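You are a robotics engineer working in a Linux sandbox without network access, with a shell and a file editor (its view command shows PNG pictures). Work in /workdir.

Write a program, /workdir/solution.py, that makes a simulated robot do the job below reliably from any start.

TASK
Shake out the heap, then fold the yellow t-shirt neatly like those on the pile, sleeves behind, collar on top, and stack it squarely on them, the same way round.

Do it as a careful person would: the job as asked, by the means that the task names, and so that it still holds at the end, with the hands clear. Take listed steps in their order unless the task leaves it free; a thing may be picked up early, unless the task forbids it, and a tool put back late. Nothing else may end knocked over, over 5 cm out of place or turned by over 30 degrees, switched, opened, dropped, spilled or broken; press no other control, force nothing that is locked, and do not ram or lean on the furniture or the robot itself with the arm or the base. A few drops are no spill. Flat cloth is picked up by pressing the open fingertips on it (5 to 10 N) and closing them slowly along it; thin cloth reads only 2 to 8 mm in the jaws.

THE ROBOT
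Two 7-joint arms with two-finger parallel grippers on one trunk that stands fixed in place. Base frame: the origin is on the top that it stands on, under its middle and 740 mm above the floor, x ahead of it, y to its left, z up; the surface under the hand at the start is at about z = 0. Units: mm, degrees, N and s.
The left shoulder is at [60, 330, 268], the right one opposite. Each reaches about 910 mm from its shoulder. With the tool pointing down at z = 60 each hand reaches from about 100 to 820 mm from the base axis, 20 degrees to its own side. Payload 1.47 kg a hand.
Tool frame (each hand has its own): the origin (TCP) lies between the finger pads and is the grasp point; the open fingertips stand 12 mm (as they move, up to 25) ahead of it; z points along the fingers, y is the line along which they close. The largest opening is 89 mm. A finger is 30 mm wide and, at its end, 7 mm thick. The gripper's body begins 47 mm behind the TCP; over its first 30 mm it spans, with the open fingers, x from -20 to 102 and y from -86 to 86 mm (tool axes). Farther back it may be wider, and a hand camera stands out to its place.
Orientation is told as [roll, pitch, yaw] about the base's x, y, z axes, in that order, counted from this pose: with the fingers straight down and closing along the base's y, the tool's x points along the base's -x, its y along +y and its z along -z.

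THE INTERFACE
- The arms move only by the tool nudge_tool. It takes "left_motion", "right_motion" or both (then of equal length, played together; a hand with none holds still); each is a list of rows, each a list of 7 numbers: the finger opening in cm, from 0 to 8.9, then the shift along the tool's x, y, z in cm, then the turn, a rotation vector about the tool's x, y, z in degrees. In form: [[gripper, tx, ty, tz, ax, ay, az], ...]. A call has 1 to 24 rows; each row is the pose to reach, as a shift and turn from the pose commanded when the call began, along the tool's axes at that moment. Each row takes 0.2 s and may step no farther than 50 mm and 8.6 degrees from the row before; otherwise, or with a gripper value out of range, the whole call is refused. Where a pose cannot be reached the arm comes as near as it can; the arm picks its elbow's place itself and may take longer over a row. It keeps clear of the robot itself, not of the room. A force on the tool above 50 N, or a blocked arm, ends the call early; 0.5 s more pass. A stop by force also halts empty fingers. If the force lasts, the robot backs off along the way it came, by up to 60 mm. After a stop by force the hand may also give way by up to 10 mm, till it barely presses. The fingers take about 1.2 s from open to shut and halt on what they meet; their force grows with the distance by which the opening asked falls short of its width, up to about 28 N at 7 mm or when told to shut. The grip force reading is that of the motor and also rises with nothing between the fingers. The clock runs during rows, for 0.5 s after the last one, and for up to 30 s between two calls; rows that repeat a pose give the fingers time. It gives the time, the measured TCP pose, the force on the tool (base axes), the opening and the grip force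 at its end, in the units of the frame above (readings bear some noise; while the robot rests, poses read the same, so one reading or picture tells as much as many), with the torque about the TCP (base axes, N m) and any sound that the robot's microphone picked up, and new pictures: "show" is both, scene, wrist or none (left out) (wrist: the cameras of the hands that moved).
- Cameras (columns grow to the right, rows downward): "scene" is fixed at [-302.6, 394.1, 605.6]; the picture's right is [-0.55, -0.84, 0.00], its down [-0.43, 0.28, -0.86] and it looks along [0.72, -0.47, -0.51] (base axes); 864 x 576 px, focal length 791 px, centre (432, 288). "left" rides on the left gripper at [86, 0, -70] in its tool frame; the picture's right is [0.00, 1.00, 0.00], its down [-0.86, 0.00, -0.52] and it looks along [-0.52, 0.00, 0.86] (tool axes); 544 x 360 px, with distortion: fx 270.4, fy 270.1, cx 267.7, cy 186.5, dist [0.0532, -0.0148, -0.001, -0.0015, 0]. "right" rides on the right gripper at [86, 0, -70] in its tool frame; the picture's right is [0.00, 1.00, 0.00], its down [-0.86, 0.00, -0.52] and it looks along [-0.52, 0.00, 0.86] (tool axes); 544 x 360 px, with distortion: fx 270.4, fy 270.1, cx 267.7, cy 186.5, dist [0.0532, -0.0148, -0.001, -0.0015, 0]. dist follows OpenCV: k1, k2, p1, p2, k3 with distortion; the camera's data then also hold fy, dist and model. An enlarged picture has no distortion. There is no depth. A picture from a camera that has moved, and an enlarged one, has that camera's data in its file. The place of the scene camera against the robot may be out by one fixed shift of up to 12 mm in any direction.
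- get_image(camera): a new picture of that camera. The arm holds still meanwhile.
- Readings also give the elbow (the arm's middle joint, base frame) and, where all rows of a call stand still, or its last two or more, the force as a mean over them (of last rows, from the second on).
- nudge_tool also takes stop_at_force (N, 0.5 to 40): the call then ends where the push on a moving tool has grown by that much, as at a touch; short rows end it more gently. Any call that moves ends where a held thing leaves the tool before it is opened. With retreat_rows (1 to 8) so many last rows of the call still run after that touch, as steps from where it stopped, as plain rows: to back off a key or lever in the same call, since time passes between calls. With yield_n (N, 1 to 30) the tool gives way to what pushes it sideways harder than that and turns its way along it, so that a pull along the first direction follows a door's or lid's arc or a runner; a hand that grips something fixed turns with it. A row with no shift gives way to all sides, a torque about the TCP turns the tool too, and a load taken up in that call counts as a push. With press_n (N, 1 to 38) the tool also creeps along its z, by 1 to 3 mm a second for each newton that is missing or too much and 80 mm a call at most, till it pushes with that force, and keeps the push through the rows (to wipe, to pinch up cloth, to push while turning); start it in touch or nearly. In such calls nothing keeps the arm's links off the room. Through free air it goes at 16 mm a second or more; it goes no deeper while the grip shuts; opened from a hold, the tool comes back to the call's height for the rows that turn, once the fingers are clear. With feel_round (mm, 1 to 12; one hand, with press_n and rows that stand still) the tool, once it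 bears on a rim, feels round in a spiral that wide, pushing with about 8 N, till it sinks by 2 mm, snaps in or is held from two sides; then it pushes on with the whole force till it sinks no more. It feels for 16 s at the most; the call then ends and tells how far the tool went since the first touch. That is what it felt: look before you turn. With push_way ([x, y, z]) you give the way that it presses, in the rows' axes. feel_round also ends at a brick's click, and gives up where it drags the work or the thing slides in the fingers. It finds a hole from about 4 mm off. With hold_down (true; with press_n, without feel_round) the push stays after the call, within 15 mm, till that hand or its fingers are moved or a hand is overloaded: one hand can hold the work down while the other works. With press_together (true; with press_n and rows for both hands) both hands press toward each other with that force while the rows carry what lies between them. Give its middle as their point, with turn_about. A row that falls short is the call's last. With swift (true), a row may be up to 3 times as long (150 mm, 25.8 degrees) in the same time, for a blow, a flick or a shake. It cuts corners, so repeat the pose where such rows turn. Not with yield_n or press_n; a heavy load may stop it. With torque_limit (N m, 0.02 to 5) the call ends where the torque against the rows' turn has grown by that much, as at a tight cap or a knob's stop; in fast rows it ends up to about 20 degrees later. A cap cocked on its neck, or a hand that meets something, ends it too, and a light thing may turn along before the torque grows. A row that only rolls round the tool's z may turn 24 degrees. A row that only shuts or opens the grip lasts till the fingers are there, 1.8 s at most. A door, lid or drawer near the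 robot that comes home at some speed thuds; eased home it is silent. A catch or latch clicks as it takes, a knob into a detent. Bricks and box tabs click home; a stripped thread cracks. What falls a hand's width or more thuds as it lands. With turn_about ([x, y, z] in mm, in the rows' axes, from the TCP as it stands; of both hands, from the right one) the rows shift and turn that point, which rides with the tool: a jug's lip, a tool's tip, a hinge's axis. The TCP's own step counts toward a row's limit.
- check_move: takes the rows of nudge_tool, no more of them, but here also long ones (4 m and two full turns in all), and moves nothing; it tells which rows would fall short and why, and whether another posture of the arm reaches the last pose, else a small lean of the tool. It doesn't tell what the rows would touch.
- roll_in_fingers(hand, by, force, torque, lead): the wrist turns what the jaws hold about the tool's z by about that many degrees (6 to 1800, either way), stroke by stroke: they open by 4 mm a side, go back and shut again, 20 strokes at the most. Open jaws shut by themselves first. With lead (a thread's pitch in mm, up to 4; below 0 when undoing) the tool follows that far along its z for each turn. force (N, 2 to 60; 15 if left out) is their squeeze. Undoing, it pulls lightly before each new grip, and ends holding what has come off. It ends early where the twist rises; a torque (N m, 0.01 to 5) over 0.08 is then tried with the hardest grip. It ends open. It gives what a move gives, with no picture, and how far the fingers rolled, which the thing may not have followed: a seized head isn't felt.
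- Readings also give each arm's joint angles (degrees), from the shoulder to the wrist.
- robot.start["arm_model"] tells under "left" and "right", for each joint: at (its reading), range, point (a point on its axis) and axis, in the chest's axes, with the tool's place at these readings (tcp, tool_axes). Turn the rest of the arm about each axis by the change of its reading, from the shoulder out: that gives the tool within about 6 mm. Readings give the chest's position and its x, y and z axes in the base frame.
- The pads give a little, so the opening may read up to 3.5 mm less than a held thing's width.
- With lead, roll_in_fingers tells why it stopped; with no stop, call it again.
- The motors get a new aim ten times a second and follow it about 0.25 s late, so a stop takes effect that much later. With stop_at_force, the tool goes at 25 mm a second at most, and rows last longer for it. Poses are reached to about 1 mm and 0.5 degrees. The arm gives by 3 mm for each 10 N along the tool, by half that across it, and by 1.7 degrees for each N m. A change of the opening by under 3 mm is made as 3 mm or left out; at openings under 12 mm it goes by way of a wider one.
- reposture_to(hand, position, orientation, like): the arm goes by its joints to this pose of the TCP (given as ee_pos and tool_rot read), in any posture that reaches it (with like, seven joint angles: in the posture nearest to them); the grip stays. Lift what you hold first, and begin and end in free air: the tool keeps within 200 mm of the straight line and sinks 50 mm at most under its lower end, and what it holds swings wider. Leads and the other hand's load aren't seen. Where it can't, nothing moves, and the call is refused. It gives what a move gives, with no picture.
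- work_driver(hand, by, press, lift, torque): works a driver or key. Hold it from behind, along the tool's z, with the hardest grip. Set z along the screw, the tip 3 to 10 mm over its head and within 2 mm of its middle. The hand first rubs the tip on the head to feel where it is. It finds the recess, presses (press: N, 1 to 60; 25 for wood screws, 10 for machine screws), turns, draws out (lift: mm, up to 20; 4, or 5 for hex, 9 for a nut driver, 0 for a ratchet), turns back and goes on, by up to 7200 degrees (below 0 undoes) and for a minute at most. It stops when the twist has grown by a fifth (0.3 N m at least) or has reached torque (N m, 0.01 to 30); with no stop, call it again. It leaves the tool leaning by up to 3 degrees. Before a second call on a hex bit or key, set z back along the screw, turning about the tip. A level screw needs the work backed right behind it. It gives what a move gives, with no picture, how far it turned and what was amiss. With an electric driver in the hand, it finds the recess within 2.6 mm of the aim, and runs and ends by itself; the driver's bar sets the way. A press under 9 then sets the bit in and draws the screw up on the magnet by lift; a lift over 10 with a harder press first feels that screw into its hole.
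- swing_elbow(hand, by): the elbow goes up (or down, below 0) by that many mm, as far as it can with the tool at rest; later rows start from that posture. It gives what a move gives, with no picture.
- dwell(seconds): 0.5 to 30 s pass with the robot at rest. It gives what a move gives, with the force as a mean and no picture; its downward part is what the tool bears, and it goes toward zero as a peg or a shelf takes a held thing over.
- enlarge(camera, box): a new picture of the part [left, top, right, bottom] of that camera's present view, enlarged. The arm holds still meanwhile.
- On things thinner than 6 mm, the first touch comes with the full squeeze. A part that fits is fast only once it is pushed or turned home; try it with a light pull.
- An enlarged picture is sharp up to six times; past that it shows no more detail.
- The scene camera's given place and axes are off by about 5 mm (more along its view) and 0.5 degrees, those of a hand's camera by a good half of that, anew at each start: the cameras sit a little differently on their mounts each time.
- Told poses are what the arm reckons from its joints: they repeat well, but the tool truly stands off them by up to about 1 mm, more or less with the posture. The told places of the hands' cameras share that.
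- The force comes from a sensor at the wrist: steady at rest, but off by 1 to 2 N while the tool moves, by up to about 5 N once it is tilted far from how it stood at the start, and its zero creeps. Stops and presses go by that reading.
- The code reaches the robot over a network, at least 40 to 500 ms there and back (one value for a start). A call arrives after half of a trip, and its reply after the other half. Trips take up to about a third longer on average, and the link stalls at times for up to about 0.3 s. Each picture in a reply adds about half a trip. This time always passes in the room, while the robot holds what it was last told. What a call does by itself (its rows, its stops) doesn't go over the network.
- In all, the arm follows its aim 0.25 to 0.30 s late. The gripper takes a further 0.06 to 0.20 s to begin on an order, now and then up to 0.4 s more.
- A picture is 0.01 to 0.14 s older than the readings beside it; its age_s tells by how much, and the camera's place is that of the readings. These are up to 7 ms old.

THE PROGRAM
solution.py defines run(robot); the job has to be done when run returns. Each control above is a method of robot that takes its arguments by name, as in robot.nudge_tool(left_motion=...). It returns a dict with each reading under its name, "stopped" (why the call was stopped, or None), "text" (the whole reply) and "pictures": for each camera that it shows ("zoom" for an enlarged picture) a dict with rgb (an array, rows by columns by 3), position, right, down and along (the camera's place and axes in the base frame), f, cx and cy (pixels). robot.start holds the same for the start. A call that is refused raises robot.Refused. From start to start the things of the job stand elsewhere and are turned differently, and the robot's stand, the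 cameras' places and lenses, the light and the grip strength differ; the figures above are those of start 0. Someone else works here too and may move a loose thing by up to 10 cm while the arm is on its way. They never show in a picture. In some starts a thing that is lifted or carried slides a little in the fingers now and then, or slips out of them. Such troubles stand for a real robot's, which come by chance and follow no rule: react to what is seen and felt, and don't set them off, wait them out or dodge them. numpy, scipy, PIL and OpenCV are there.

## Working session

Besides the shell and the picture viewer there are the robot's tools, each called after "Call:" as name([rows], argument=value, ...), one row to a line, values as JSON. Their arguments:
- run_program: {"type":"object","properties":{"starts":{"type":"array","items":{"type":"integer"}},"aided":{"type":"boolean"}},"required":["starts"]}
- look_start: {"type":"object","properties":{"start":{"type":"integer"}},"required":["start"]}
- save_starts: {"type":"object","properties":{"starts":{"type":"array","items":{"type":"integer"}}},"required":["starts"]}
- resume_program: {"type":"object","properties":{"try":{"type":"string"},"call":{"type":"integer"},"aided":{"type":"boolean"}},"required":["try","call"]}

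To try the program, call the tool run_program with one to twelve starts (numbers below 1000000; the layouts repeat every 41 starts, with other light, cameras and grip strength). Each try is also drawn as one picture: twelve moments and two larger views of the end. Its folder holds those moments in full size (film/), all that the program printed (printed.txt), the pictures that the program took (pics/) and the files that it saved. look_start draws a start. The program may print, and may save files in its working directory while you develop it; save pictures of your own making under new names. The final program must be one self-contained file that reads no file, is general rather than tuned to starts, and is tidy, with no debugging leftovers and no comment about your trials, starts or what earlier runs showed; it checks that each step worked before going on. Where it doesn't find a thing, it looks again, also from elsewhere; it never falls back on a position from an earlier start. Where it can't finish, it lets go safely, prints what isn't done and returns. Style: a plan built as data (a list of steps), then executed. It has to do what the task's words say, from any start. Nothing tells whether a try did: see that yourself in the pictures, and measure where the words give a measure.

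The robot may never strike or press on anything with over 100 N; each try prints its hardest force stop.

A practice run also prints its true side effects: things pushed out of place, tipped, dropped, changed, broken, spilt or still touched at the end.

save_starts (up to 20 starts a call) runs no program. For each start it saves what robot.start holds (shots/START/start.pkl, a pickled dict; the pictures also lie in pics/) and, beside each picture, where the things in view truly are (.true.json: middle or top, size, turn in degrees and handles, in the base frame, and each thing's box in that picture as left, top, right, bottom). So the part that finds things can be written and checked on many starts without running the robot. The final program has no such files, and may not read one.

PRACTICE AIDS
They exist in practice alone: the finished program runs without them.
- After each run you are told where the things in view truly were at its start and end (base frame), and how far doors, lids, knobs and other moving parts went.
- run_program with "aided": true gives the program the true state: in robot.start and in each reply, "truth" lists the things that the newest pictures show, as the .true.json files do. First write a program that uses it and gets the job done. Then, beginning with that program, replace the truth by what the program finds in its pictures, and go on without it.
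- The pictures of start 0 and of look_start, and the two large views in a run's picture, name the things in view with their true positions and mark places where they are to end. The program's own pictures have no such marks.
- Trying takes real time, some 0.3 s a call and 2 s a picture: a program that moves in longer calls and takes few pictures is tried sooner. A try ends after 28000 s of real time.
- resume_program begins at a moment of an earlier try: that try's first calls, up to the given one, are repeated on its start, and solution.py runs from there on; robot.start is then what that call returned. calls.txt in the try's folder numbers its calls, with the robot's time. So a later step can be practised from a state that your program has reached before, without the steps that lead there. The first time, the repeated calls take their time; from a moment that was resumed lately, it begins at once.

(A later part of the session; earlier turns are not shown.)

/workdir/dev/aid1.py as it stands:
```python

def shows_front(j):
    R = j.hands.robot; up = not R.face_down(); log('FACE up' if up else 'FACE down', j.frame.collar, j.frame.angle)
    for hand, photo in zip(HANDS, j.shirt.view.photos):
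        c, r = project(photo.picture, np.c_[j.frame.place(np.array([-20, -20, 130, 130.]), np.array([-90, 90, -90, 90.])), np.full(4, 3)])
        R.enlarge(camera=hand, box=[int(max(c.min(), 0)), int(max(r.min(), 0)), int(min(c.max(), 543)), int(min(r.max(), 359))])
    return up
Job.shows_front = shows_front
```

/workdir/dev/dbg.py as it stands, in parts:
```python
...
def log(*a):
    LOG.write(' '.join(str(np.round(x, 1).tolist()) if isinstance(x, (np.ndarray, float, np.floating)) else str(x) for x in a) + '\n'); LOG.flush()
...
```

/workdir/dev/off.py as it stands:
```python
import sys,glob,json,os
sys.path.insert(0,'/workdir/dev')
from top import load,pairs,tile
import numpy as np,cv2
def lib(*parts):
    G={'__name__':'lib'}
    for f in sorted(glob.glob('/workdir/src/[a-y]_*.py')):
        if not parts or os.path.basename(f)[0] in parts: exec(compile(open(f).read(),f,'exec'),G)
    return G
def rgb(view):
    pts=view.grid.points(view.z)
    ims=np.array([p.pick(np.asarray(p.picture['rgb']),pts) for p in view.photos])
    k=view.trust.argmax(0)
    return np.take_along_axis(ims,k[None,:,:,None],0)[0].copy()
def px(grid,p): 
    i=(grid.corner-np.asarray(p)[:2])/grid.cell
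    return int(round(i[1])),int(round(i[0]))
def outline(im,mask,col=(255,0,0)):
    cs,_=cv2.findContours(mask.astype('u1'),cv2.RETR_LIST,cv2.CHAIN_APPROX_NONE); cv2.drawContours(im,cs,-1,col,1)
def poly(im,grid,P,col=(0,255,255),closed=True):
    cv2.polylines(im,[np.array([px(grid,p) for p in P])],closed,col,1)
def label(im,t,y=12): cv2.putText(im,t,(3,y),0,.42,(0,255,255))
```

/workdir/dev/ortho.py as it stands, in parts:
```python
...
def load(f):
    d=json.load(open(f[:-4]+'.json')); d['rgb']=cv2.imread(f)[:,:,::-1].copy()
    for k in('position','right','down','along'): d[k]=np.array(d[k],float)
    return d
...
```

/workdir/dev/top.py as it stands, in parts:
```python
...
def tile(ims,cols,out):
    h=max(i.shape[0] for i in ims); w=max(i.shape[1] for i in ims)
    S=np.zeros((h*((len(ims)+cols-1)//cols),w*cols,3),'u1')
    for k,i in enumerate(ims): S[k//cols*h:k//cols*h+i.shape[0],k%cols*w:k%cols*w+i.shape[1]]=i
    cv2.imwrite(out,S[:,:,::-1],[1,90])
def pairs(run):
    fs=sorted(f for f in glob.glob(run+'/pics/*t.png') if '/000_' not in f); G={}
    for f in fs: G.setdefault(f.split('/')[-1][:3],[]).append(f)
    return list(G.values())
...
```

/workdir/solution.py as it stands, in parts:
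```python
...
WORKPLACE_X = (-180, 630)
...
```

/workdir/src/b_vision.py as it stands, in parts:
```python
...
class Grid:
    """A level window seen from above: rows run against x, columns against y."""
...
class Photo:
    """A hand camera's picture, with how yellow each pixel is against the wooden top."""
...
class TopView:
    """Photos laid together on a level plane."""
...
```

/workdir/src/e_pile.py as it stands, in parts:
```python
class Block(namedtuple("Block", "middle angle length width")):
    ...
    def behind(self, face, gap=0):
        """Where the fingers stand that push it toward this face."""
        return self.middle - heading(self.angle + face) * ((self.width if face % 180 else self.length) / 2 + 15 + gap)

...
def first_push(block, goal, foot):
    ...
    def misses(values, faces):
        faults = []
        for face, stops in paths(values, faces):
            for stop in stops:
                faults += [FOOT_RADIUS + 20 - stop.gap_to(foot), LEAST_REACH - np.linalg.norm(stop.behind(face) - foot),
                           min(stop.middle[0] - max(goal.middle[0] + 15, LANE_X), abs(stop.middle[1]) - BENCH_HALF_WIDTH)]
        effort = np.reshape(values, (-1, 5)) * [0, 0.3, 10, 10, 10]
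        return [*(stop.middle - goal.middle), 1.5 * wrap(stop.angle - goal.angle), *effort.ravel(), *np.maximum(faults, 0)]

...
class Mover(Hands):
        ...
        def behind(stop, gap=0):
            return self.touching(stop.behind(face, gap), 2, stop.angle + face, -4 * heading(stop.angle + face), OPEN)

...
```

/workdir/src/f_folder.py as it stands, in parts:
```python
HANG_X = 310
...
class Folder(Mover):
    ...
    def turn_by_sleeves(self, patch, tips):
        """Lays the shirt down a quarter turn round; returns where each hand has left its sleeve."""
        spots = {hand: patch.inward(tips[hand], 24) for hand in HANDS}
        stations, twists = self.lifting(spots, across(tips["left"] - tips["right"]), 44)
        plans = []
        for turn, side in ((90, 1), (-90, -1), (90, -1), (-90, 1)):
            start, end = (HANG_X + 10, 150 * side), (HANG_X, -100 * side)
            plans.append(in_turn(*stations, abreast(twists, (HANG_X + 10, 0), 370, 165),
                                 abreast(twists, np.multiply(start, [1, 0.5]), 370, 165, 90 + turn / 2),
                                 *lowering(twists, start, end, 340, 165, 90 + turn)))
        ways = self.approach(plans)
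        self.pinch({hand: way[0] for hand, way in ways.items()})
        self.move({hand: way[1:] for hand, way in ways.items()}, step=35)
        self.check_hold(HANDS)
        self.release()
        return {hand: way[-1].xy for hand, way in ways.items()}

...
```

```bash
cd /workdir; cat > dev/simall.sh <<'EOF'
cd /workdir
for c in "4 151,-535,9 up" "8 66,-502,-27 down" "9 176,-593,17 up" "0 305,506,182 up" "1 279,573,214 down" "2 386,479,147 down"; do set -- $c; python dev/sim.py $1 $2 $3 >/dev/null; echo "--- $c"; grep -E "$PAT" /tmp/f_start$1/log.txt | cut -c1-${W:-200}; done
EOF
PAT='=====|rooms|why|PRINT|FAILED|room |Error|PUSH' bash dev/simall.sh | grep -v "=====.*\(find\|one side\)" ; grep -A22 "turn it face" /tmp/f_start4/log.txt | head -22 | cut -c1-260
```

```text
--- 4 151,-535,9 up
===== shake out the heap
    rooms [9, 29] 0.1s
===== spread the shirt
    rooms [11, 18] 0.1s
===== turn it face down
    rooms [-21, -21, -16, -28, -29, -30, -27, -29, -29, -30, -27, -28, -21, -21, -16, -28, 26] 1.1s
    rooms [10, 38] 0.0s
    rooms [2, 2, 2, 2, 11, 39] 0.3s
    rooms [11, 18] 0.1s
    rooms [10, 19] 0.1s
    rooms [-8, 39] 0.0s
===== fold the other side in
    rooms [10, 20] 0.1s
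    rooms [4, 3, 37] 0.1s
===== fold it in half
    rooms [19] 0.1s
===== draw the pile near
===== stack the shirt
    rooms [6, 6, 6, 6, -30, 32] 0.6s
===== push the pile back
PUSH -90.0 [295.7, -458.5] 2.6
PUSH -180.0 [148.1, -531.8] 9.6
--- 8 66,-502,-27 down
===== shake out the heap
    rooms [9, 29] 0.1s
===== spread the shirt
    rooms [11, 18, -17, -10, 30] 0.3s
===== turn it face down
    rooms [10, 19] 0.1s
    rooms [-8, 39] 0.0s
===== fold the other side in
    rooms [10, 19] 0.1s
    rooms [4, 3, 37] 0.1s
===== fold it in half
    rooms [19] 0.1s
===== draw the pile near
    room 17 [(0, 'right', 'joint', (2, 4, [-83, -38, 4, 179, 11, 47, 23], [107, -504, 60, -291, -4, -9, 80]))]
    room 17 [(0, 'right', 'joint', (2, 4, [-83, -38, 4, 179, 11, 47, -157], [107, -504, 60, -111, -4, -9, 80]))]
===== stack the shirt
    rooms [6, 6, 6, 6, -30, 32] 0.7s
===== push the pile back
PUSH -450.0 [300.8, -435.2] 369.5
    room 18 []
PUSH -540.0 [61.6, -519.6] 339.1
--- 9 176,-593,17 up
===== shake out the heap
    rooms [9, 29] 0.1s
===== spread the shirt
    rooms [11, 18, -17, -10, 30] 0.2s
===== turn it face down
    rooms [-21, -21, -15, -27, -29, -30, -27, -27, -29, -30, -27, -27, -21, -21, -15, -27, 26] 1.2s
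    rooms [10, 38] 0.0s
    rooms [2, 2, 2, 2, 11, 39] 0.3s
    rooms [11, 18, -17, -10, 30] 0.2s
    rooms [10, 19] 0.1s
    rooms [-8, 39] 0.0s
===== fold the other side in
    rooms [10, 19] 0.1s
    rooms [4, 3, 37] 0.1s
===== fold it in half
    rooms [19] 0.1s
===== draw the pile near
===== stack the shirt
    rooms [6, 6, 6, 6, -30, 32] 0.6s
===== push the pile back
PUSH -90.0 [297.3, -509.4] 8.5
PUSH -180.0 [169.4, -587.1] 18.2
--- 0 305,506,182 up
===== shake out the heap
    rooms [9, 29] 0.1s
===== spread the shirt
    rooms [11, 18, -17, -10, 30] 0.2s
===== turn it face down
    rooms [5, 11, 4, 8, -6, 35] 0.2s
    rooms [14, 47] 0.0s
===== fold the other side in
    rooms [-8, 35] 0.1s
    rooms [10, 47] 0.0s
===== fold it in half
    rooms [18] 0.0s
===== draw the pile near
===== stack the shirt
    rooms [6, 6, 6, 6, -30, 32] 0.6s
===== push the pile back
PUSH -90.0 [304.9, 505.9] 182.0
--- 1 279,573,214 down
===== shake out the heap
    rooms [9, 29] 0.1s
===== spread the shirt
    rooms [11, 18, -17, -10, 30] 0.2s
===== turn it face down
    rooms [-22, -21, -15, -27, -29, -30, -27, -27, -29, -30, -27, -27, -22, -21, -15, -27, 26] 1.2s
    rooms [10, 38] 0.0s
    rooms [2, 2, 2, 2, 11, 39] 0.3s
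    rooms [5, 11, 4, 8, -6, 35] 0.2s
    rooms [14, 47] 0.0s
===== fold the other side in
    rooms [-8, 35] 0.1s
    rooms [10, 47] 0.0s
===== fold it in half
    rooms [18] 0.1s
===== draw the pile near
===== stack the shirt
    rooms [6, 6, 6, 6, -30, 32] 0.5s
===== push the pile back
PUSH 0.0 [287.0, 249.9] 180.1
    swing room -8 [5.0, 1.0, 0.0, 86.0, 9.0, 119.0, -162.0] [9.0, 6.0, 0.0, 119.0, 1.0, 58.0, 9.0]
    room -8 [(0, 'left', 'front', -8, [0, 0], [520, 250, 165, 180, 4, 0, 89], [9, 6, 0, 119, 1, 58, 9])]
PRINT push the pile back no free way for the arm
--- 2 386,479,147 down
===== shake out the heap
    rooms [9, 29] 0.1s
===== spread the shirt
    rooms [11, 18, -17, -10, 30] 0.2s
===== turn it face down
    rooms [-22, -21, -15, -27, -29, -30, -27, -27, -29, -30, -27, -27, -21, -21, -15, -27, 26] 1.2s
    rooms [10, 38] 0.0s
    rooms [2, 2, 2, 2, 11, 39] 0.3s
    rooms [5, 12, 4, 8, -6, 35] 0.2s
    rooms [14, 47] 0.0s
===== fold the other side in
    rooms [-8, 35] 0.1s
    rooms [10, 47] 0.0s
===== fold it in half
    rooms [18] 0.0s
===== draw the pile near
===== stack the shirt
    rooms [6, 6, 6, 6, -30, 32] 0.6s
===== push the pile back
PUSH -90.0 [385.9, 479.4] 147.1
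===== turn it face down
    rooms [-21, -21, -16, -28, -29, -30, -27, -29, -29, -30, -27, -28, -21, -21, -16, -28, 26] 1.1s
#42 [2s t=66.3] nudge {'swift': True}  | l [393, 180, 111] [0, 0, 90] F[0.0, 0.0, 0.0] w44.0 e77 j55,-10,-31,148,-8,41,-60 | r [392, -180, 111] [0, 0, 90] F[0.0, 0.0, 0.0] w44.0 e69 j37,-9,-12,148,-3,41,117
#43 [2s t=67.6] nudge   | l [393, 180, 30] [0, 0, 90] F[0.0, 0.0, 0.0] w44.0 e123 j57,5,-32,151,7,25,-71 | r [392, -180, 30] [0, 0, 90] F[0.0, 0.0, 0.0] w44.0 e126 j37,5,-13,151,2,25,113
#44 [2s t=68.9] nudge {'press_n': 7}  | l [393, 180, 30] [0, 0, 90] F[0.0, 0.0, 0.0] w4 e123 j57,5,-32,151,7,25,-71 | r [392, -180, 30] [0, 0, 90] F[0.0, 0.0, 0.0] w4 e126 j37,5,-13,151,2,25,113
#45 [2s t=73.4] nudge   | l [187, -22, 365] [0, 0, 150] F[0.0, 0.0, 0.0] w4 e15 j51,-21,15,114,5,86,35 | r [453, -178, 365] [0, 0, 150] F[0.0, 0.0, 0.0] w4 e67 j49,-12,-24,106,-5,85,56
#46 [2s t=77.7] nudge   | l [145, 100, 33] [0, 0, 180] F[0.0, 0.0, 0.0] w4 e18 j54,-18,21,174,16,24,59 | r [475, 100, 33] [0, 0, 180] F[0.0, 0.0, 0.0] w4 e189 j58,39,-15,96,13,46,38
#47 [2s t=78.6] nudge   | l [145, 100, 33] [0, 0, 180] F[0.0, 0.0, 0.0] w45.0 e18 j54,-18,21,174,16,24,59 | r [475, 100, 33] [0, 0, 180] F[0.0, 0.0, 0.0] w45.0 e189 j58,39,-15,96,13,46,38
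#48 [2s t=80.1] nudge   | l [145, 100, 118] [0, 0, 180] F[0.0, 0.0, 0.0] w45.0 e-40 j54,-40,18,169,15,50,59 | r [475, 100, 118] [0, 0, 180] F[0.0, 0.0, 0.0] w45.0 e173 j60,32,-17,93,10,56,40
    rooms [10, 38] 0.0s
#50 [2s t=84.4] nudge {'show': 'wrist', 'swift': True}  | l [330, 110, 440] [0, 26, 0] F[0.0, 0.0, 0.0] w89.0 e111 j102,-8,-67,85,10,119,-140 | r [330, -110, 440] [0, 26, 0] F[0.0, 0.0, 0.0] w89.0 e98 j59,-3,-29,84,13,120,-145
#51 [2s t=84.4] repos {'like': [71, -3, -40, 84, 13, 120, -144]}  | l [330, 110, 440] [0, 26, 0] F[0.0, 0.0, 0.0] w89.0 e99 j71,-3,-40,84,13,120,-144
LOOK [309.9, 8.0] 73130
    rooms [2, 2, 2, 2, 11, 39] 0.3s
#53 [3s t=89.1] nudge {'swift': True}  | l [478, 90, 111] [0, 0, 180] F[0.0, 0.0, 0.0] w44.0 e142 j54,12,-25,124,7,45,25 | r [141, 90, 111] [0, 0, 180] F[0.0, 0.0, 0.0] w44.0 e81 j40,3,39,135,-3,42,81
#54 [3s t=90.4] nudge   | l [478, 90, 30] [0, 0, 180] F[0.0, 0.0, 0.0] w44.0 e173 j52,23,-22,126,15,34,19 | r [141, 90, 30] [0, 0, 180] F[0.0, 0.0, 0.0] w44.0 e131 j44,17,34,137,-18,30,93
#55 [3s t=91.7] nudge {'press_n': 7}  | l [478, 90, 30] [0, 0, 180] F[0.0, 0.0, 0.0] w4 e173 j52,23,-22,126,15,34,19 | r [141, 90, 30] [0, 0, 180] F[0.0, 0.0, 0.0] w4 e131 j44,17,34,137,-18,30,93
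#56 [3s t=95.4] nudge   | l [310, 153, 410] [0, 0, -90] F[0.0, 0.0, 0.0] w4 e-2 j50,-31,-10,115,-5,96,131 | r [310, -153, 410] [0, 0, -90] F[0.0, 0.0, 0.0] w4 e-16 j41,-31,-4,115,-2,95,-52
#57 [3s t=98.5] nudge {'stop_at_force': 2} STOP force | l [310, 221, 410] [-6, 0, -90] F[0.0, 0.0, 0.0] w4 e-11 j48,-34,-17,115,-6,103,123 | r [310, -221, 410] [-6, 0, -90] F[0.0, 0.0, 0.0] w4 e-24 j39,-33,-11,115,-3,102,-61
#58 [3s t=100.4] nudge {'swift': True}  | l [310, 216, 410] [-6, 0, -90] F[0.0, 0.0, 0.0] w4 e-8 j49,-34,-17,115,-6,103,124 | r [310, -216, 410] [-6, 0, -90] F[0.0, 0.0, 0.0] w4 e-21 j40,-33,-11,115,-3,102,-60
#59 [3s t=105.9] nudge   | l [480, 216, 33] [0, 0, -90] F[0.0, 0.0, 0.0] w4 e167 j44,16,-28,136,15,31,94 | r [480, -216, 33] [0, 0, -90] F[0.0, 0.0, 0.0] w4 e172 j35,15,-19,136,10,30,-82
#60 [3s t=106.8] nudge   | l [480, 216, 33] [0, 0, -90] F[0.0, 0.0, 0.0] w45.0 e167 j44,16,-28,136,15,31,94 | r [480, -216, 33] [0, 0, -90] F[0.0, 0.0, 0.0] w45.0 e172 j35,15,-19,136,10,30,-82
```

```bash
cd /workdir; python - <<'EOF'
s=open('src/e_pile.py').read()
s=s.replace('''                           min(stop.middle[0] - max''','''                           stop.behind(face, 160)[0] - WORKPLACE_X[1],
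                           min(stop.middle[0] - max''')
open('src/e_pile.py','w').write(s)
s=open('src/f_folder.py').read()
s=s.replace('''        for turn, side in ((90, 1), (-90, -1), (90, -1), (-90, 1)):
            start, end = (HANG_X + 10, 150 * side), (HANG_X, -100 * side)''','''        for side in (1, -1):
            start, end, turn = (HANG_X + 10, -150 * side), (HANG_X, 100 * side), 90 * side''')
open('src/f_folder.py','w').write(s)
EOF
PAT='why|PRINT|FAILED|room |Error|PUSH' bash dev/simall.sh; cat src/[a-y]_*.py dev/dbg.py dev/dbg2.py dev/aid1.py > solution.py; python -c "import ast;ast.parse(open('solution.py').read())"
```

```text
--- 4 151,-535,9 up
PUSH -90.0 [300.0, -432.6] 8.0
PUSH -180.0 [145.5, -529.9] 11.0
--- 8 66,-502,-27 down
    room 17 [(0, 'right', 'joint', (2, 4, [-83, -38, 4, 179, 11, 47, 23], [107, -504, 60, -291, -4, -9, 80]))]
    room 17 [(0, 'right', 'joint', (2, 4, [-83, -38, 4, 179, 11, 47, -157], [107, -504, 60, -111, -4, -9, 80]))]
PUSH -450.0 [300.8, -435.2] 369.5
    room 18 []
PUSH -540.0 [61.6, -519.6] 339.1
--- 9 176,-593,17 up
PUSH -90.0 [297.3, -509.4] 8.5
PUSH -180.0 [169.4, -587.1] 18.2
--- 0 305,506,182 up
PUSH -90.0 [304.9, 505.9] 182.0
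--- 1 279,573,214 down
PUSH -90.0 [274.8, 564.8] 209.7
--- 2 386,479,147 down
PUSH -90.0 [385.9, 479.4] 147.1
```

Call:
run_program(starts=[0,3,6,1,2,5,8,9,11,4,18,26], aided=true)

```text
start 0: the program ran to its end; ended at 350 s after 140 calls; force stops 0; side effects: none; picture: runs/032_start0/film.png
truly, at the start (base frame, mm): yellow t-shirt middle [227.0, 42.0, 32.0], its own corners (two of the hem, then the upper outer ends) [[223.0, 121.0, 1.0], [232.0, 49.0, 1.0], [129.0, -7.0, 1.0], [304.0, 97.0, 1.0]], the middle of its top edge [205.0, -42.0, 5.0], 20% lying open; folded yellow t-shirt middle [305.0, 506.0, 31.0], turned -88.0 degrees; folded yellow t-shirt middle [315.0, 511.0, 10.0], turned -91.0 degrees
truly, at the end (base frame, mm): yellow t-shirt middle [306.0, 511.0, 56.0], its own corners (two of the hem, then the upper outer ends) [[384.0, 587.0, 43.0], [382.0, 467.0, 51.0], [331.0, 459.0, 51.0], [297.0, 546.0, 53.0]], the middle of its top edge [428.0, 525.0, 43.0], 29% lying open; folded yellow t-shirt middle [321.0, 506.0, 31.0], turned -86.0 degrees

start 3: the program ran to its end; ended at 225 s after 102 calls; force stops 0; side effects: none; picture: runs/032_start3/film.png
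truly, at the start (base frame, mm): yellow t-shirt middle [227.0, 42.0, 32.0], its own corners (two of the hem, then the upper outer ends) [[223.0, 121.0, 1.0], [232.0, 49.0, 1.0], [129.0, -7.0, 1.0], [304.0, 97.0, 1.0]], the middle of its top edge [205.0, -42.0, 5.0], 20% lying open; folded yellow t-shirt middle [350.0, 562.0, 31.0], turned -105.0 degrees; folded yellow t-shirt middle [359.0, 562.0, 10.0], turned -107.0 degrees
truly, at the end (base frame, mm): yellow t-shirt middle [201.0, -31.0, 12.0], its own corners (two of the hem, then the upper outer ends) [[84.0, -4.0, 4.0], [100.0, -80.0, 8.0], [218.0, -74.0, 11.0], [183.0, 4.0, 17.0]], the middle of its top edge [94.0, -37.0, 2.0], 27% lying open
fold it in half the left hand did not reach its place

start 6: the program ran to its end; ended at 325 s after 137 calls; force stops 0; side effects: none; picture: runs/032_start6/film.png
truly, at the start (base frame, mm): yellow t-shirt middle [227.0, 42.0, 32.0], its own corners (two of the hem, then the upper outer ends) [[223.0, 121.0, 1.0], [232.0, 49.0, 1.0], [129.0, -7.0, 1.0], [304.0, 97.0, 1.0]], the middle of its top edge [205.0, -42.0, 5.0], 20% lying open; folded yellow t-shirt middle [288.0, 511.0, 31.0], turned -63.0 degrees; folded yellow t-shirt middle [295.0, 516.0, 10.0], turned -66.0 degrees
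truly, at the end (base frame, mm): yellow t-shirt middle [286.0, 510.0, 58.0], its own corners (two of the hem, then the upper outer ends) [[337.0, 592.0, 47.0], [397.0, 488.0, 44.0], [302.0, 497.0, 59.0], [254.0, 551.0, 59.0]], the middle of its top edge [388.0, 570.0, 42.0], 28% lying open; folded yellow t-shirt middle [292.0, 509.0, 31.0], turned -63.0 degrees

start 1: the program ran to its end; ended at 364 s after 153 calls; force stops 0; side effects: none; picture: runs/032_start1/film.png
truly, at the start (base frame, mm): yellow t-shirt middle [209.0, 48.0, 32.0], its own corners (two of the hem, then the upper outer ends) [[213.0, -31.0, 1.0], [204.0, 41.0, 1.0], [307.0, 97.0, 1.0], [132.0, -7.0, 1.0]], the middle of its top edge [231.0, 132.0, 5.0], 21% lying open; folded yellow t-shirt middle [318.0, 484.0, 31.0], turned -64.0 degrees; folded yellow t-shirt middle [325.0, 489.0, 10.0], turned -66.0 degrees
truly, at the end (base frame, mm): yellow t-shirt middle [307.0, 481.0, 54.0], its own corners (two of the hem, then the upper outer ends) [[368.0, 582.0, 49.0], [421.0, 482.0, 47.0], [345.0, 441.0, 57.0], [331.0, 509.0, 47.0]], the middle of its top edge [401.0, 535.0, 43.0], 29% lying open

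start 2: the program ran to its end; ended at 341 s after 155 calls; force stops 0; side effects: none; picture: runs/032_start2/film.png
truly, at the start (base frame, mm): yellow t-shirt middle [209.0, 48.0, 32.0], its own corners (two of the hem, then the upper outer ends) [[213.0, -31.0, 1.0], [204.0, 41.0, 1.0], [307.0, 98.0, 1.0], [132.0, -7.0, 1.0]], the middle of its top edge [231.0, 132.0, 5.0], 21% lying open; folded yellow t-shirt middle [351.0, 521.0, 31.0], turned -123.0 degrees; folded yellow t-shirt middle [359.0, 523.0, 10.0], turned -126.0 degrees
truly, at the end (base frame, mm): yellow t-shirt middle [337.0, 529.0, 55.0], its own corners (two of the hem, then the upper outer ends) [[442.0, 525.0, 47.0], [387.0, 427.0, 43.0], [328.0, 480.0, 57.0], [375.0, 560.0, 55.0]], the middle of its top edge [428.0, 458.0, 42.0], 29% lying open; folded yellow t-shirt middle [333.0, 521.0, 31.0], turned -124.0 degrees

start 5: the program ran to its end; ended at 320 s after 147 calls; force stops 0; side effects: none; picture: runs/032_start5/film.png
truly, at the start (base frame, mm): yellow t-shirt middle [209.0, 48.0, 32.0], its own corners (two of the hem, then the upper outer ends) [[213.0, -31.0, 1.0], [204.0, 41.0, 1.0], [307.0, 97.0, 1.0], [132.0, -7.0, 1.0]], the middle of its top edge [231.0, 132.0, 5.0], 21% lying open
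truly, at the end (base frame, mm): yellow t-shirt middle [318.0, 580.0, 54.0], its own corners (two of the hem, then the upper outer ends) [[357.0, 684.0, 46.0], [431.0, 593.0, 46.0], [377.0, 573.0, 57.0], [290.0, 614.0, 56.0]], the middle of its top edge [399.0, 654.0, 43.0], 27% lying open; folded yellow t-shirt middle [339.0, 560.0, 31.0], turned -55.0 degrees; folded yellow t-shirt middle [360.0, 572.0, 10.0], turned -55.0 degrees

start 8: the program ran to its end; ended at 235 s after 110 calls; force stops 0; side effects: none; picture: runs/032_start8/film.png
truly, at the start (base frame, mm): yellow t-shirt middle [241.0, 2.0, 32.0], its own corners (two of the hem, then the upper outer ends) [[237.0, 81.0, 1.0], [246.0, 9.0, 1.0], [143.0, -47.0, 1.0], [318.0, 57.0, 1.0]], the middle of its top edge [219.0, -82.0, 5.0], 21% lying open
truly, at the end (base frame, mm): yellow t-shirt middle [180.0, 6.0, 14.0], its own corners (two of the hem, then the upper outer ends) [[108.0, -41.0, 11.0], [101.0, 46.0, 10.0], [147.0, 58.0, 9.0], [201.0, -82.0, 21.0]], the middle of its top edge [66.0, 22.0, 3.0], 28% lying open
fold it in half the left hand did not reach its place

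start 9: the program ran to its end; ended at 218 s after 99 calls; force stops 0; side effects: none; picture: runs/032_start9/film.png
truly, at the start (base frame, mm): yellow t-shirt middle [241.0, 2.0, 32.0], its own corners (two of the hem, then the upper outer ends) [[237.0, 81.0, 1.0], [246.0, 9.0, 1.0], [143.0, -47.0, 1.0], [318.0, 57.0, 1.0]], the middle of its top edge [219.0, -82.0, 5.0], 21% lying open
truly, at the end (base frame, mm): yellow t-shirt middle [322.0, 2.0, 8.0], its own corners (two of the hem, then the upper outer ends) [[95.0, -37.0, 18.0], [98.0, 45.0, 20.0], [400.0, 9.0, 26.0], [389.0, -34.0, 30.0]], the middle of its top edge [518.0, 5.0, -11.0], 54% lying open
fold it in half out of reach

start 11: the program ran to its end; ended at 354 s after 158 calls; force stops 0; side effects: none; picture: runs/032_start11/film.png
truly, at the start (base frame, mm): yellow t-shirt middle [241.0, -48.0, 32.0], its own corners (two of the hem, then the upper outer ends) [[237.0, 31.0, 1.0], [246.0, -41.0, 1.0], [143.0, -97.0, 1.0], [318.0, 7.0, 1.0]], the middle of its top edge [219.0, -132.0, 5.0], 21% lying open
truly, at the end (base frame, mm): yellow t-shirt middle [139.0, -546.0, 53.0], its own corners (two of the hem, then the upper outer ends) [[58.0, -558.0, 47.0], [106.0, -470.0, 54.0], [146.0, -476.0, 61.0], [117.0, -528.0, 53.0]], the middle of its top edge [26.0, -503.0, 34.0], 32% lying open; folded yellow t-shirt middle [145.0, -526.0, 31.0], turned 69.0 degrees; folded yellow t-shirt middle [143.0, -521.0, 10.0], turned 69.0 degrees

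start 4: the program ran to its end; ended at 283 s after 115 calls; force stops 0; side effects: none; picture: runs/032_start4/film.png
truly, at the start (base frame, mm): yellow t-shirt middle [223.0, 8.0, 32.0], its own corners (two of the hem, then the upper outer ends) [[227.0, -71.0, 1.0], [218.0, 1.0, 1.0], [321.0, 57.0, 1.0], [146.0, -47.0, 1.0]], the middle of its top edge [245.0, 92.0, 5.0], 20% lying open
truly, at the end (base frame, mm): yellow t-shirt middle [141.0, -555.0, 56.0], its own corners (two of the hem, then the upper outer ends) [[65.0, -606.0, 52.0], [69.0, -537.0, 51.0], [98.0, -526.0, 56.0], [148.0, -598.0, 59.0]], the middle of its top edge [43.0, -585.0, 30.0], 28% lying open; folded yellow t-shirt middle [157.0, -543.0, 31.0], turned 99.0 degrees; folded yellow t-shirt middle [145.0, -529.0, 10.0], turned 94.0 degrees
check failed: stack the shirt

start 18: the program ran to its end; ended at 275 s after 114 calls; force stops 0; side effects: none; picture: runs/032_start18/film.png
truly, at the start (base frame, mm): yellow t-shirt middle [223.0, 8.0, 32.0], its own corners (two of the hem, then the upper outer ends) [[227.0, -71.0, 1.0], [218.0, 1.0, 1.0], [321.0, 57.0, 1.0], [146.0, -47.0, 1.0]], the middle of its top edge [245.0, 92.0, 5.0], 20% lying open
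truly, at the end (base frame, mm): yellow t-shirt middle [82.0, -528.0, 54.0], its own corners (two of the hem, then the upper outer ends) [[2.0, -557.0, 51.0], [23.0, -485.0, 56.0], [59.0, -481.0, 60.0], [72.0, -626.0, 40.0]], the middle of its top edge [-37.0, -520.0, 38.0], 30% lying open; folded yellow t-shirt middle [80.0, -522.0, 31.0], turned 85.0 degrees; folded yellow t-shirt middle [79.0, -507.0, 10.0], turned 82.0 degrees

start 26: the program ran to its end; ended at 260 s after 108 calls; force stops 1, the hardest at 50 N; side effects: tee pile was pushed out of place; tee pile was pushed out of place; picture: runs/032_start26/film.png
truly, at the start (base frame, mm): yellow t-shirt middle [223.0, 8.0, 32.0], its own corners (two of the hem, then the upper outer ends) [[227.0, -71.0, 1.0], [218.0, 1.0, 1.0], [321.0, 57.0, 1.0], [146.0, -47.0, 1.0]], the middle of its top edge [245.0, 92.0, 5.0], 20% lying open
truly, at the end (base frame, mm): yellow t-shirt middle [334.0, -346.0, 47.0], its own corners (two of the hem, then the upper outer ends) [[257.0, -394.0, 29.0], [272.0, -283.0, 47.0], [305.0, -302.0, 52.0], [295.0, -374.0, 45.0]], the middle of its top edge [226.0, -323.0, 23.0], 30% lying open; folded yellow t-shirt middle [348.0, -282.0, 24.0], turned 83.0 degrees; folded yellow t-shirt middle [304.0, -403.0, 3.0], turned 82.0 degrees
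check failed: draw the pile near
check failed: stack the shirt
push the pile back stopped in row 4 (right hand): the force on the tool passed its limit at 50 N (the readings are from after the stop); the commanded pose is now the measured one
```

```bash
cd /workdir; cat > dev/rgbview.py <<'EOF'
# rgbview.py cols width n runs... : the last n one-hand pictures of each run, cropped round the middle
import sys,glob; sys.path.insert(0,'/workdir/dev')
from off import *
G=lib(); globals().update(G)
cols=int(sys.argv[1]); res=float(sys.argv[2]); sel=eval('slice(%s)'%sys.argv[3]); ims=[]
for r in sys.argv[4:]:
    for p in [p for p in pairs(r) if len(p)==1][sel]:
        c=load(p[0]); z=55; o=np.array(c['position']); a=np.array(c['along']); m=(o+a*(z-o[2])/a[2])[:2]
        v=TopView([Photo(c)],Grid(m[0]+np.array([-170,170]),m[1]+np.array([-170,170]),res),z)
        im=rgb(v); im=np.clip(im*(150/np.percentile(im,90)),0,255).astype('u1'); label(im,r.split('/')[-1]+' '+p[0].split('/')[-1][:3]); ims.append(im)
tile(ims,cols,'/workdir/pics/a.jpg')
EOF
python dev/rgbview.py 5 0.9 " -1,None" runs/032_start{0,6,1,2,5,11,4,18,26}; for s in 0 6 1 2 5 11 4 18 26 3 8 9; do echo "-- $s"; grep -E "^(FIT|BLOCK|HEM|FACE|PRINT|PILE|PUSH|CHECK.*FAIL)" runs/032_start$s/log.txt | grep -v "^HEM" | cut -c1-110 | awk '!/^BLOCK/ || prev!~/^COLLAR/ {print} {prev=$0}' | grep -E "^(FIT|FACE|PRINT)" | tr '\n' ';' | sed 's/FIT //g; s/miss //g'; echo; done
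```

```text
-- 0
() [532.7, -10.1] 178.5 2.6 7.8;FACE up [532.7, -10.1] 178.5;() [84.3, 1.6] -0.2 1.9 7.5;FACE down [84.3, 1.6] -0.2;(1,) [86.8, 4.3] -0.6 1.7 6.3;(1, -1) [89.3, 5.4] -0.8 2.1 6.9;
-- 6
() [532.2, -3.4] 179.4 3.5 7.6;FACE up [532.2, -3.4] 179.4;() [83.3, 0.1] -0.2 4.8 10.9;FACE down [83.3, 0.1] -0.2;(1,) [86.6, -5.3] 0.6 4.7 11.8;(1, -1) [90.1, 2.1] -0.7 5.0 10.1;
-- 1
() [528.5, -15.9] 178.5 3.5 10.5;FACE down [528.5, -15.9] 178.5;() [82.2, -7.3] 1.3 3.2 7.7;FACE down [82.2, -7.3] 1.3;(1,) [84.3, -13.3] 2.4 3.3 11.0;(1, -1) [86.2, -9.8] 1.5 2.1 5.5;
-- 2
() [529.6, 8.3] 181.1 2.6 9.7;FACE down [529.6, 8.3] 181.1;() [82.8, -18.6] 1.9 3.2 8.1;FACE down [82.8, -18.6] 1.9;(1,) [83.9, -16.9] 1.5 2.9 9.7;(1, -1) [88.0, -14.0] 1.6 2.6 7.4;
-- 5
() [529.1, -2.8] 179.7 1.3 7.6;FACE down [529.1, -2.8] 179.7;() [80.8, -13.2] 1.5 3.0 8.3;FACE down [80.8, -13.2] 1.5;(1,) [82.0, -18.1] 2.6 2.7 11.6;(1, -1) [87.5, -13.5] 2.3 3.3 8.2;
-- 11
() [529.1, -7.0] 179.1 3.1 13.0;FACE up [529.1, -7.0] 179.1;() [523.3, 4.9] 180.2 2.3 4.8;FACE down [523.3, 4.9] 180.2;(1,) [521.1, 3.7] 180.0 1.9 6.9;(1, -1) [518.8, -8.4] 178.3 2.6 9.2;
-- 4
() [525.6, -12.0] 178.8 5.0 10.5;FACE down [525.6, -12.0] 178.8;() [525.6, -12.0] 178.8 5.0 10.5;FACE down [525.6, -12.0] 178.8;(1,) [522.4, -12.5] 178.9 4.1 13.6;(1, -1) [520.7, -19.5] 177.7 3.7 8.7;PRINT check failed: stack the shirt;
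-- 18
() [528.3, -7.6] 179.5 5.3 16.0;FACE down [528.3, -7.6] 179.5;() [528.3, -7.6] 179.5 5.3 16.0;FACE down [528.3, -7.6] 179.5;(1,) [527.2, -0.2] 181.0 5.2 15.3;(1, -1) [522.9, -14.4] 178.0 4.1 13.0;
-- 26
() [525.0, 3.1] 181.0 2.5 8.8;FACE down [525.0, 3.1] 181.0;() [525.0, 3.1] 181.0 2.5 8.8;FACE down [525.0, 3.1] 181.0;(1,) [522.6, -6.1] 179.7 3.4 7.9;(1, -1) [517.4, -11.6] 179.6 3.7 10.9;PRINT check failed: draw the pile near;PRINT check failed: stack the shirt;PRINT push the pile back stopped in row 4 (right hand): the force on the tool passed its limit at 50 N (the re;
-- 3
() [525.0, 3.9] 180.1 3.0 8.4;FACE up [525.0, 3.9] 180.1;() [86.9, -33.5] 3.6 3.3 15.7;FACE down [86.9, -33.5] 3.6;(1,) [88.8, -40.6] 5.5 3.1 22.0;(1, -1) [91.2, -41.6] 5.6 2.2 7.2;PRINT fold it in half the left hand did not reach its place;
-- 8
() [531.3, -1.6] 179.6 2.9 12.1;FACE up [531.3, -1.6] 179.6;() [528.0, 5.6] 180.5 1.6 7.2;FACE down [528.0, 5.6] 180.5;(1,) [525.0, 2.1] 179.4 3.2 15.1;(1, -1) [523.9, -2.9] 178.0 2.6 7.6;PRINT fold it in half the left hand did not reach its place;
-- 9
() [529.7, -3.2] 179.3 3.4 14.1;FACE up [529.7, -3.2] 179.3;() [525.0, 5.1] 180.6 2.6 11.8;FACE down [525.0, 5.1] 180.6;(1,) [520.6, 7.2] 180.8 2.4 8.9;(1, -1) [518.5, 1.5] 179.8 2.6 5.9;PRINT fold it in half out of reach;
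```

View /workdir/pics/a.jpg

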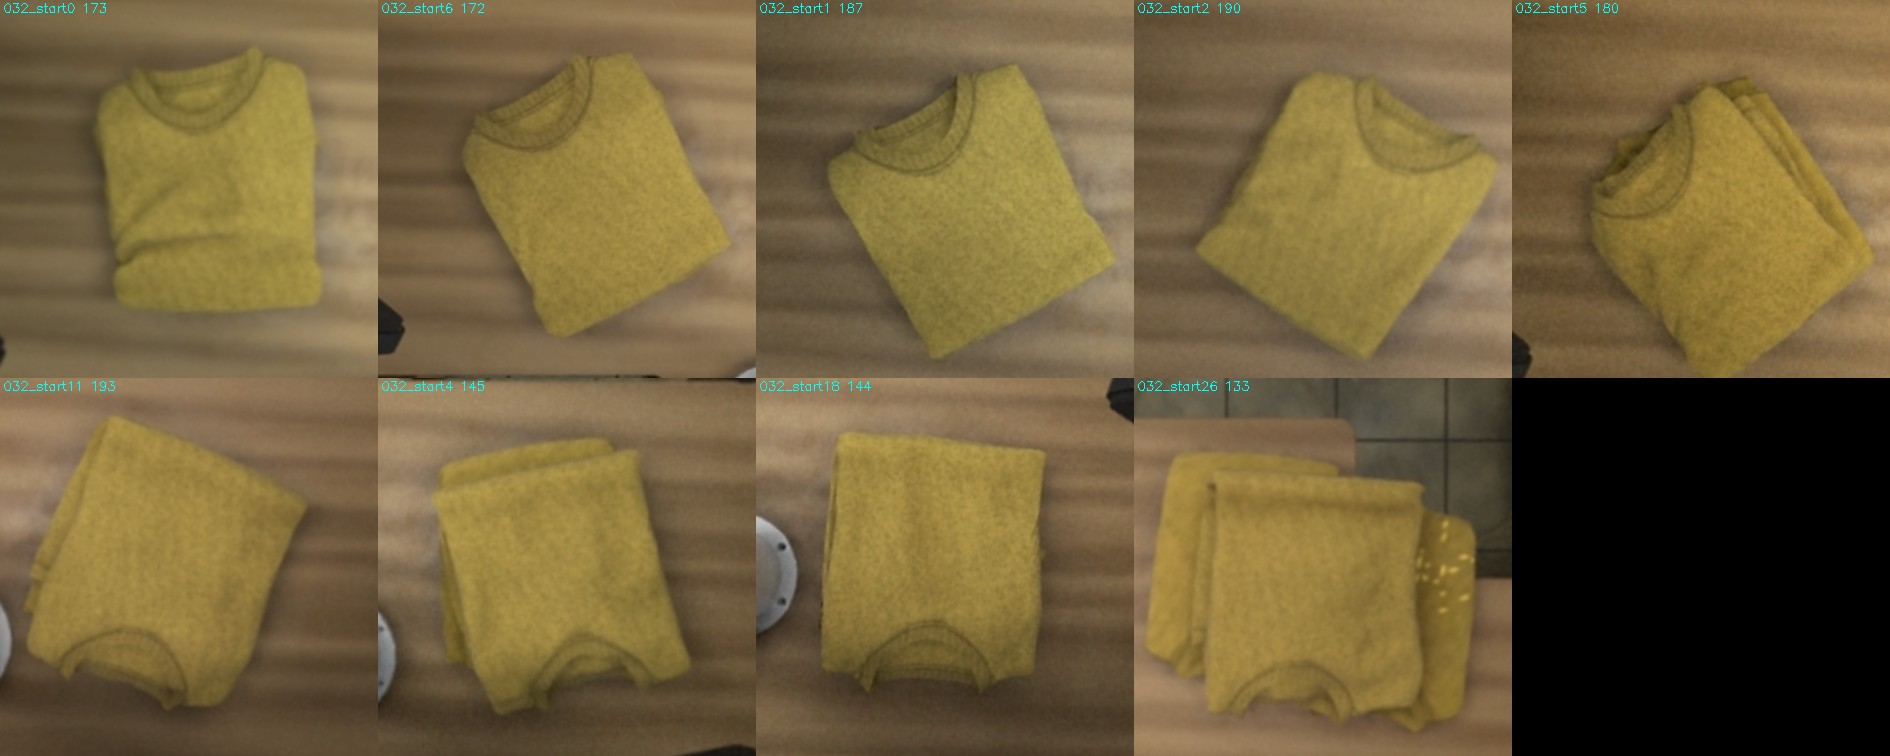

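```bash
cd /workdir
for s in 3 8 9; do echo "-- $s"; sed -n '/===== fold it in half/,$p' runs/032_start$s/log.txt | cut -c1-330; done
```

```text
-- 3
===== fold it in half
    rooms [2, 2, 2, 2, -120, -117, -122, -108, -108, -117, -113, -110] 0.5s
    why [(0, 'left', 'fixed', 2, [50, 7, 1], [97, 36, 77, 96, -1, 12, 36], [68, -25, 21, 173, 23, 20, -17])]
#94 [1094s t=204.8] nudge {'swift': True}  | l [344, 170, 260] [0, 0, 50] F[0.1, 0.5, 0.4] w39.5 e1 j49,-31,-16,139,-8,71,-92 | r [346, -170, 259] [0, 0, -139] F[-0.4, -0.2, -0.3] w39.9 e-21 j32,-29,-3,139,-1,70,-10
#95 [1098s t=208.7] nudge {'swift': True}  | l [505, 77, 119] [0, 12, 96] F[0.1, 0.1, 0.5] w39.5 e156 j39,13,-13,123,20,40,-72 | r [502, -78, 120] [0, -12, 96] F[-1.1, 0.2, -0.3] w39.9 e174 j6,14,21,122,10,42,104
#96 [1101s t=210.0] nudge   | l [506, 76, 39] [0, 12, 95] F[-0.3, 0.1, 0.3] w39.5 e193 j38,23,-11,124,29,30,-81 | r [503, -79, 39] [0, -12, 96] F[0.0, 0.3, 0.7] w39.9 e219 j7,24,19,124,8,30,103
#97 [1115s t=212.2] nudge {'press_n': 7}  | l [486, 72, 32] [0, 12, 95] F[-0.1, 0.7, 3.2] w2.3 e186 j39,22,-10,127,30,28,-80 | r [485, -78, 29] [0, -12, 96] F[-1.3, -1.1, 8.0] w4.9 e215 j8,23,20,128,8,27,104
#98 [1158s t=217.7] nudge   | l [108, 36, 48] [0, 12, 96] F[-0.4, -0.2, 0.3] w2.3 e32 j67,-15,20,173,26,10,-21 | r [146, -117, 49] [14, -13, 94] F[-0.2, -0.4, 0.1] w4.6 e-42 j30,-28,32,174,56,43,97
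#99 [1171s t=219.3] nudge   | l [108, 37, 48] [0, 12, 96] F[-0.2, 0.2, 0.5] w36.5 e32 j67,-15,20,173,26,10,-22 | r [146, -117, 50] [14, -13, 94] F[-0.5, -0.4, -0.3] w35.7 e-42 j30,-29,32,174,56,43,97
#100 [1191s t=221.9] nudge   | l [82, 34, 47] [0, 12, 96] F[0.1, 0.0, 0.4] w36.5 e28 j69,-15,25,173,26,10,-15 | r [110, -120, 50] [14, -13, 94] F[-0.1, -0.6, -0.2] w35.7 e136 j98,-47,-67,181,-44,34,166
    SHORT 
PRINT fold it in half the left hand did not reach its place
#101 [1201s t=223.3] nudge   | l [82, 34, 48] [0, 12, 96] F[-0.3, 0.0, 0.4] w45.2 e28 j69,-15,25,173,26,10,-16 | r [111, -120, 50] [14, -13, 94] F[-0.4, -0.9, -0.3] w44.5 e136 j98,-47,-67,181,-44,34,165
#102 [1213s t=224.9] nudge   | l [82, 34, 160] [0, 12, 96] F[-0.3, 0.1, 0.7] w45.2 e-21 j67,-43,21,166,21,44,-14 | r [111, -120, 160] [39, -15, 91] F[0.3, -0.9, -0.9] w44.5 e164 j102,-68,-66,164,-18,69,158
END
-- 8
===== fold it in half
    rooms [17, 17, 17, 18] 0.2s
#101 [1279s t=215.8] nudge {'swift': True}  | l [344, 170, 260] [0, 0, 148] F[0.0, 0.3, -0.3] w39.5 e-15 j38,-30,-7,139,-4,70,0 | r [345, -170, 261] [0, 0, -51] F[0.3, -0.3, 0.3] w40.1 e4 j50,-31,-18,139,-10,71,-91
#102 [1283s t=219.7] nudge {'swift': True}  | l [510, 74, 120] [0, -12, -92] F[-0.1, 0.4, -0.1] w39.5 e176 j12,14,15,121,11,41,106 | r [505, -79, 119] [0, 12, -92] F[0.2, -0.2, -0.1] w40.1 e157 j40,13,-14,122,21,41,-77
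#103 [1285s t=220.9] nudge   | l [509, 74, 38] [0, -12, -92] F[-0.1, 0.5, 0.0] w39.5 e219 j12,24,14,122,11,30,104 | r [504, -79, 38] [0, 12, -92] F[0.2, -0.2, 0.2] w40.1 e191 j40,23,-13,124,31,32,-86
#104 [1295s t=222.7] nudge {'press_n': 7}  | l [490, 73, 32] [0, -12, -92] F[1.0, 0.1, 4.0] w2.1 e212 j13,23,15,127,12,27,104 | r [485, -76, 32] [0, 12, -92] F[0.2, -0.9, 4.7] w2.1 e185 j40,21,-11,127,32,28,-86
#105 [1317s t=225.9] nudge   | l [293, 82, 204] [0, -12, -92] F[0.1, -0.5, -0.3] w2.1 e-51 j20,-32,20,150,25,56,113 | r [288, -72, 205] [0, 12, -92] F[0.5, -0.1, -0.2] w2.1 e-2 j49,-30,-5,151,8,50,-48
#106 [1336s t=229.1] nudge   | l [105, 90, 50] [-18, -12, -90] F[0.2, 0.1, -0.3] w2.1 e-26 j40,-26,33,173,61,41,107 | r [95, -64, 50] [-10, 12, -93] F[0.5, 0.6, 0.8] w2.1 e46 j79,-21,4,175,41,19,-43
#107 [1347s t=230.5] nudge   | l [104, 90, 50] [-18, -12, -90] F[0.0, 0.1, -0.5] w35.9 e-27 j40,-26,33,173,61,41,107 | r [95, -64, 50] [-10, 11, -93] F[-0.1, 0.0, 0.7] w35.9 e45 j78,-21,4,175,40,20,-43
#108 [1360s t=232.8] nudge   | l [66, 91, 62] [-18, -12, -90] F[0.2, 0.5, -1.2] w35.9 e77 j90,-34,-18,181,24,27,142 | r [60, -63, 52] [-10, 11, -93] F[0.3, 0.0, -0.1] w35.9 e43 j83,-23,10,176,43,19,-36
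    SHORT 
PRINT fold it in half the left hand did not reach its place
#109 [1365s t=233.7] nudge   | l [66, 91, 62] [-18, -12, -90] F[0.5, 0.4, -1.3] w45.2 e77 j90,-34,-18,181,24,27,142 | r [60, -63, 52] [-10, 11, -93] F[0.4, -0.1, -0.1] w44.8 e44 j83,-22,10,176,43,19,-36
#110 [1371s t=235.0] nudge   | l [68, 92, 160] [-39, -12, -88] F[0.4, 0.3, -2.3] w45.2 e64 j82,-43,-29,168,23,62,137 | r [60, -63, 160] [-14, 11, -94] F[0.3, -0.3, 0.0] w44.8 e-6 j71,-48,8,169,28,53,-26
END
-- 9
===== fold it in half
    rooms [-120, -121, -121, -121, -112, -120, -108, -114] 0.3s
    why [(0, 'arms', -108, [10, 9, 9], [[458, -14, 155, 67, 0, -9, 40], [460, 16, 155, -68, 1, 9, 40]])]
PRINT fold it in half out of reach
#98 [1237s t=216.7] nudge   | l [331, 109, 440] [0, 26, 0] F[0.0, -0.1, 0.2] w88.7 e102 j78,-3,-47,84,13,120,-144 | r [330, -109, 441] [0, 26, 0] F[-0.2, 0.1, -0.2] w88.7 e99 j70,-3,-39,84,13,120,-144
#99 [1238s t=217.7] nudge   | l [331, 109, 440] [0, 26, 0] F[-0.1, -0.3, 0.2] w88.7 e102 j78,-3,-47,84,13,120,-144 | r [330, -109, 441] [0, 26, 0] F[-0.4, 0.0, -0.2] w88.7 e99 j70,-3,-39,84,13,120,-144
END
```

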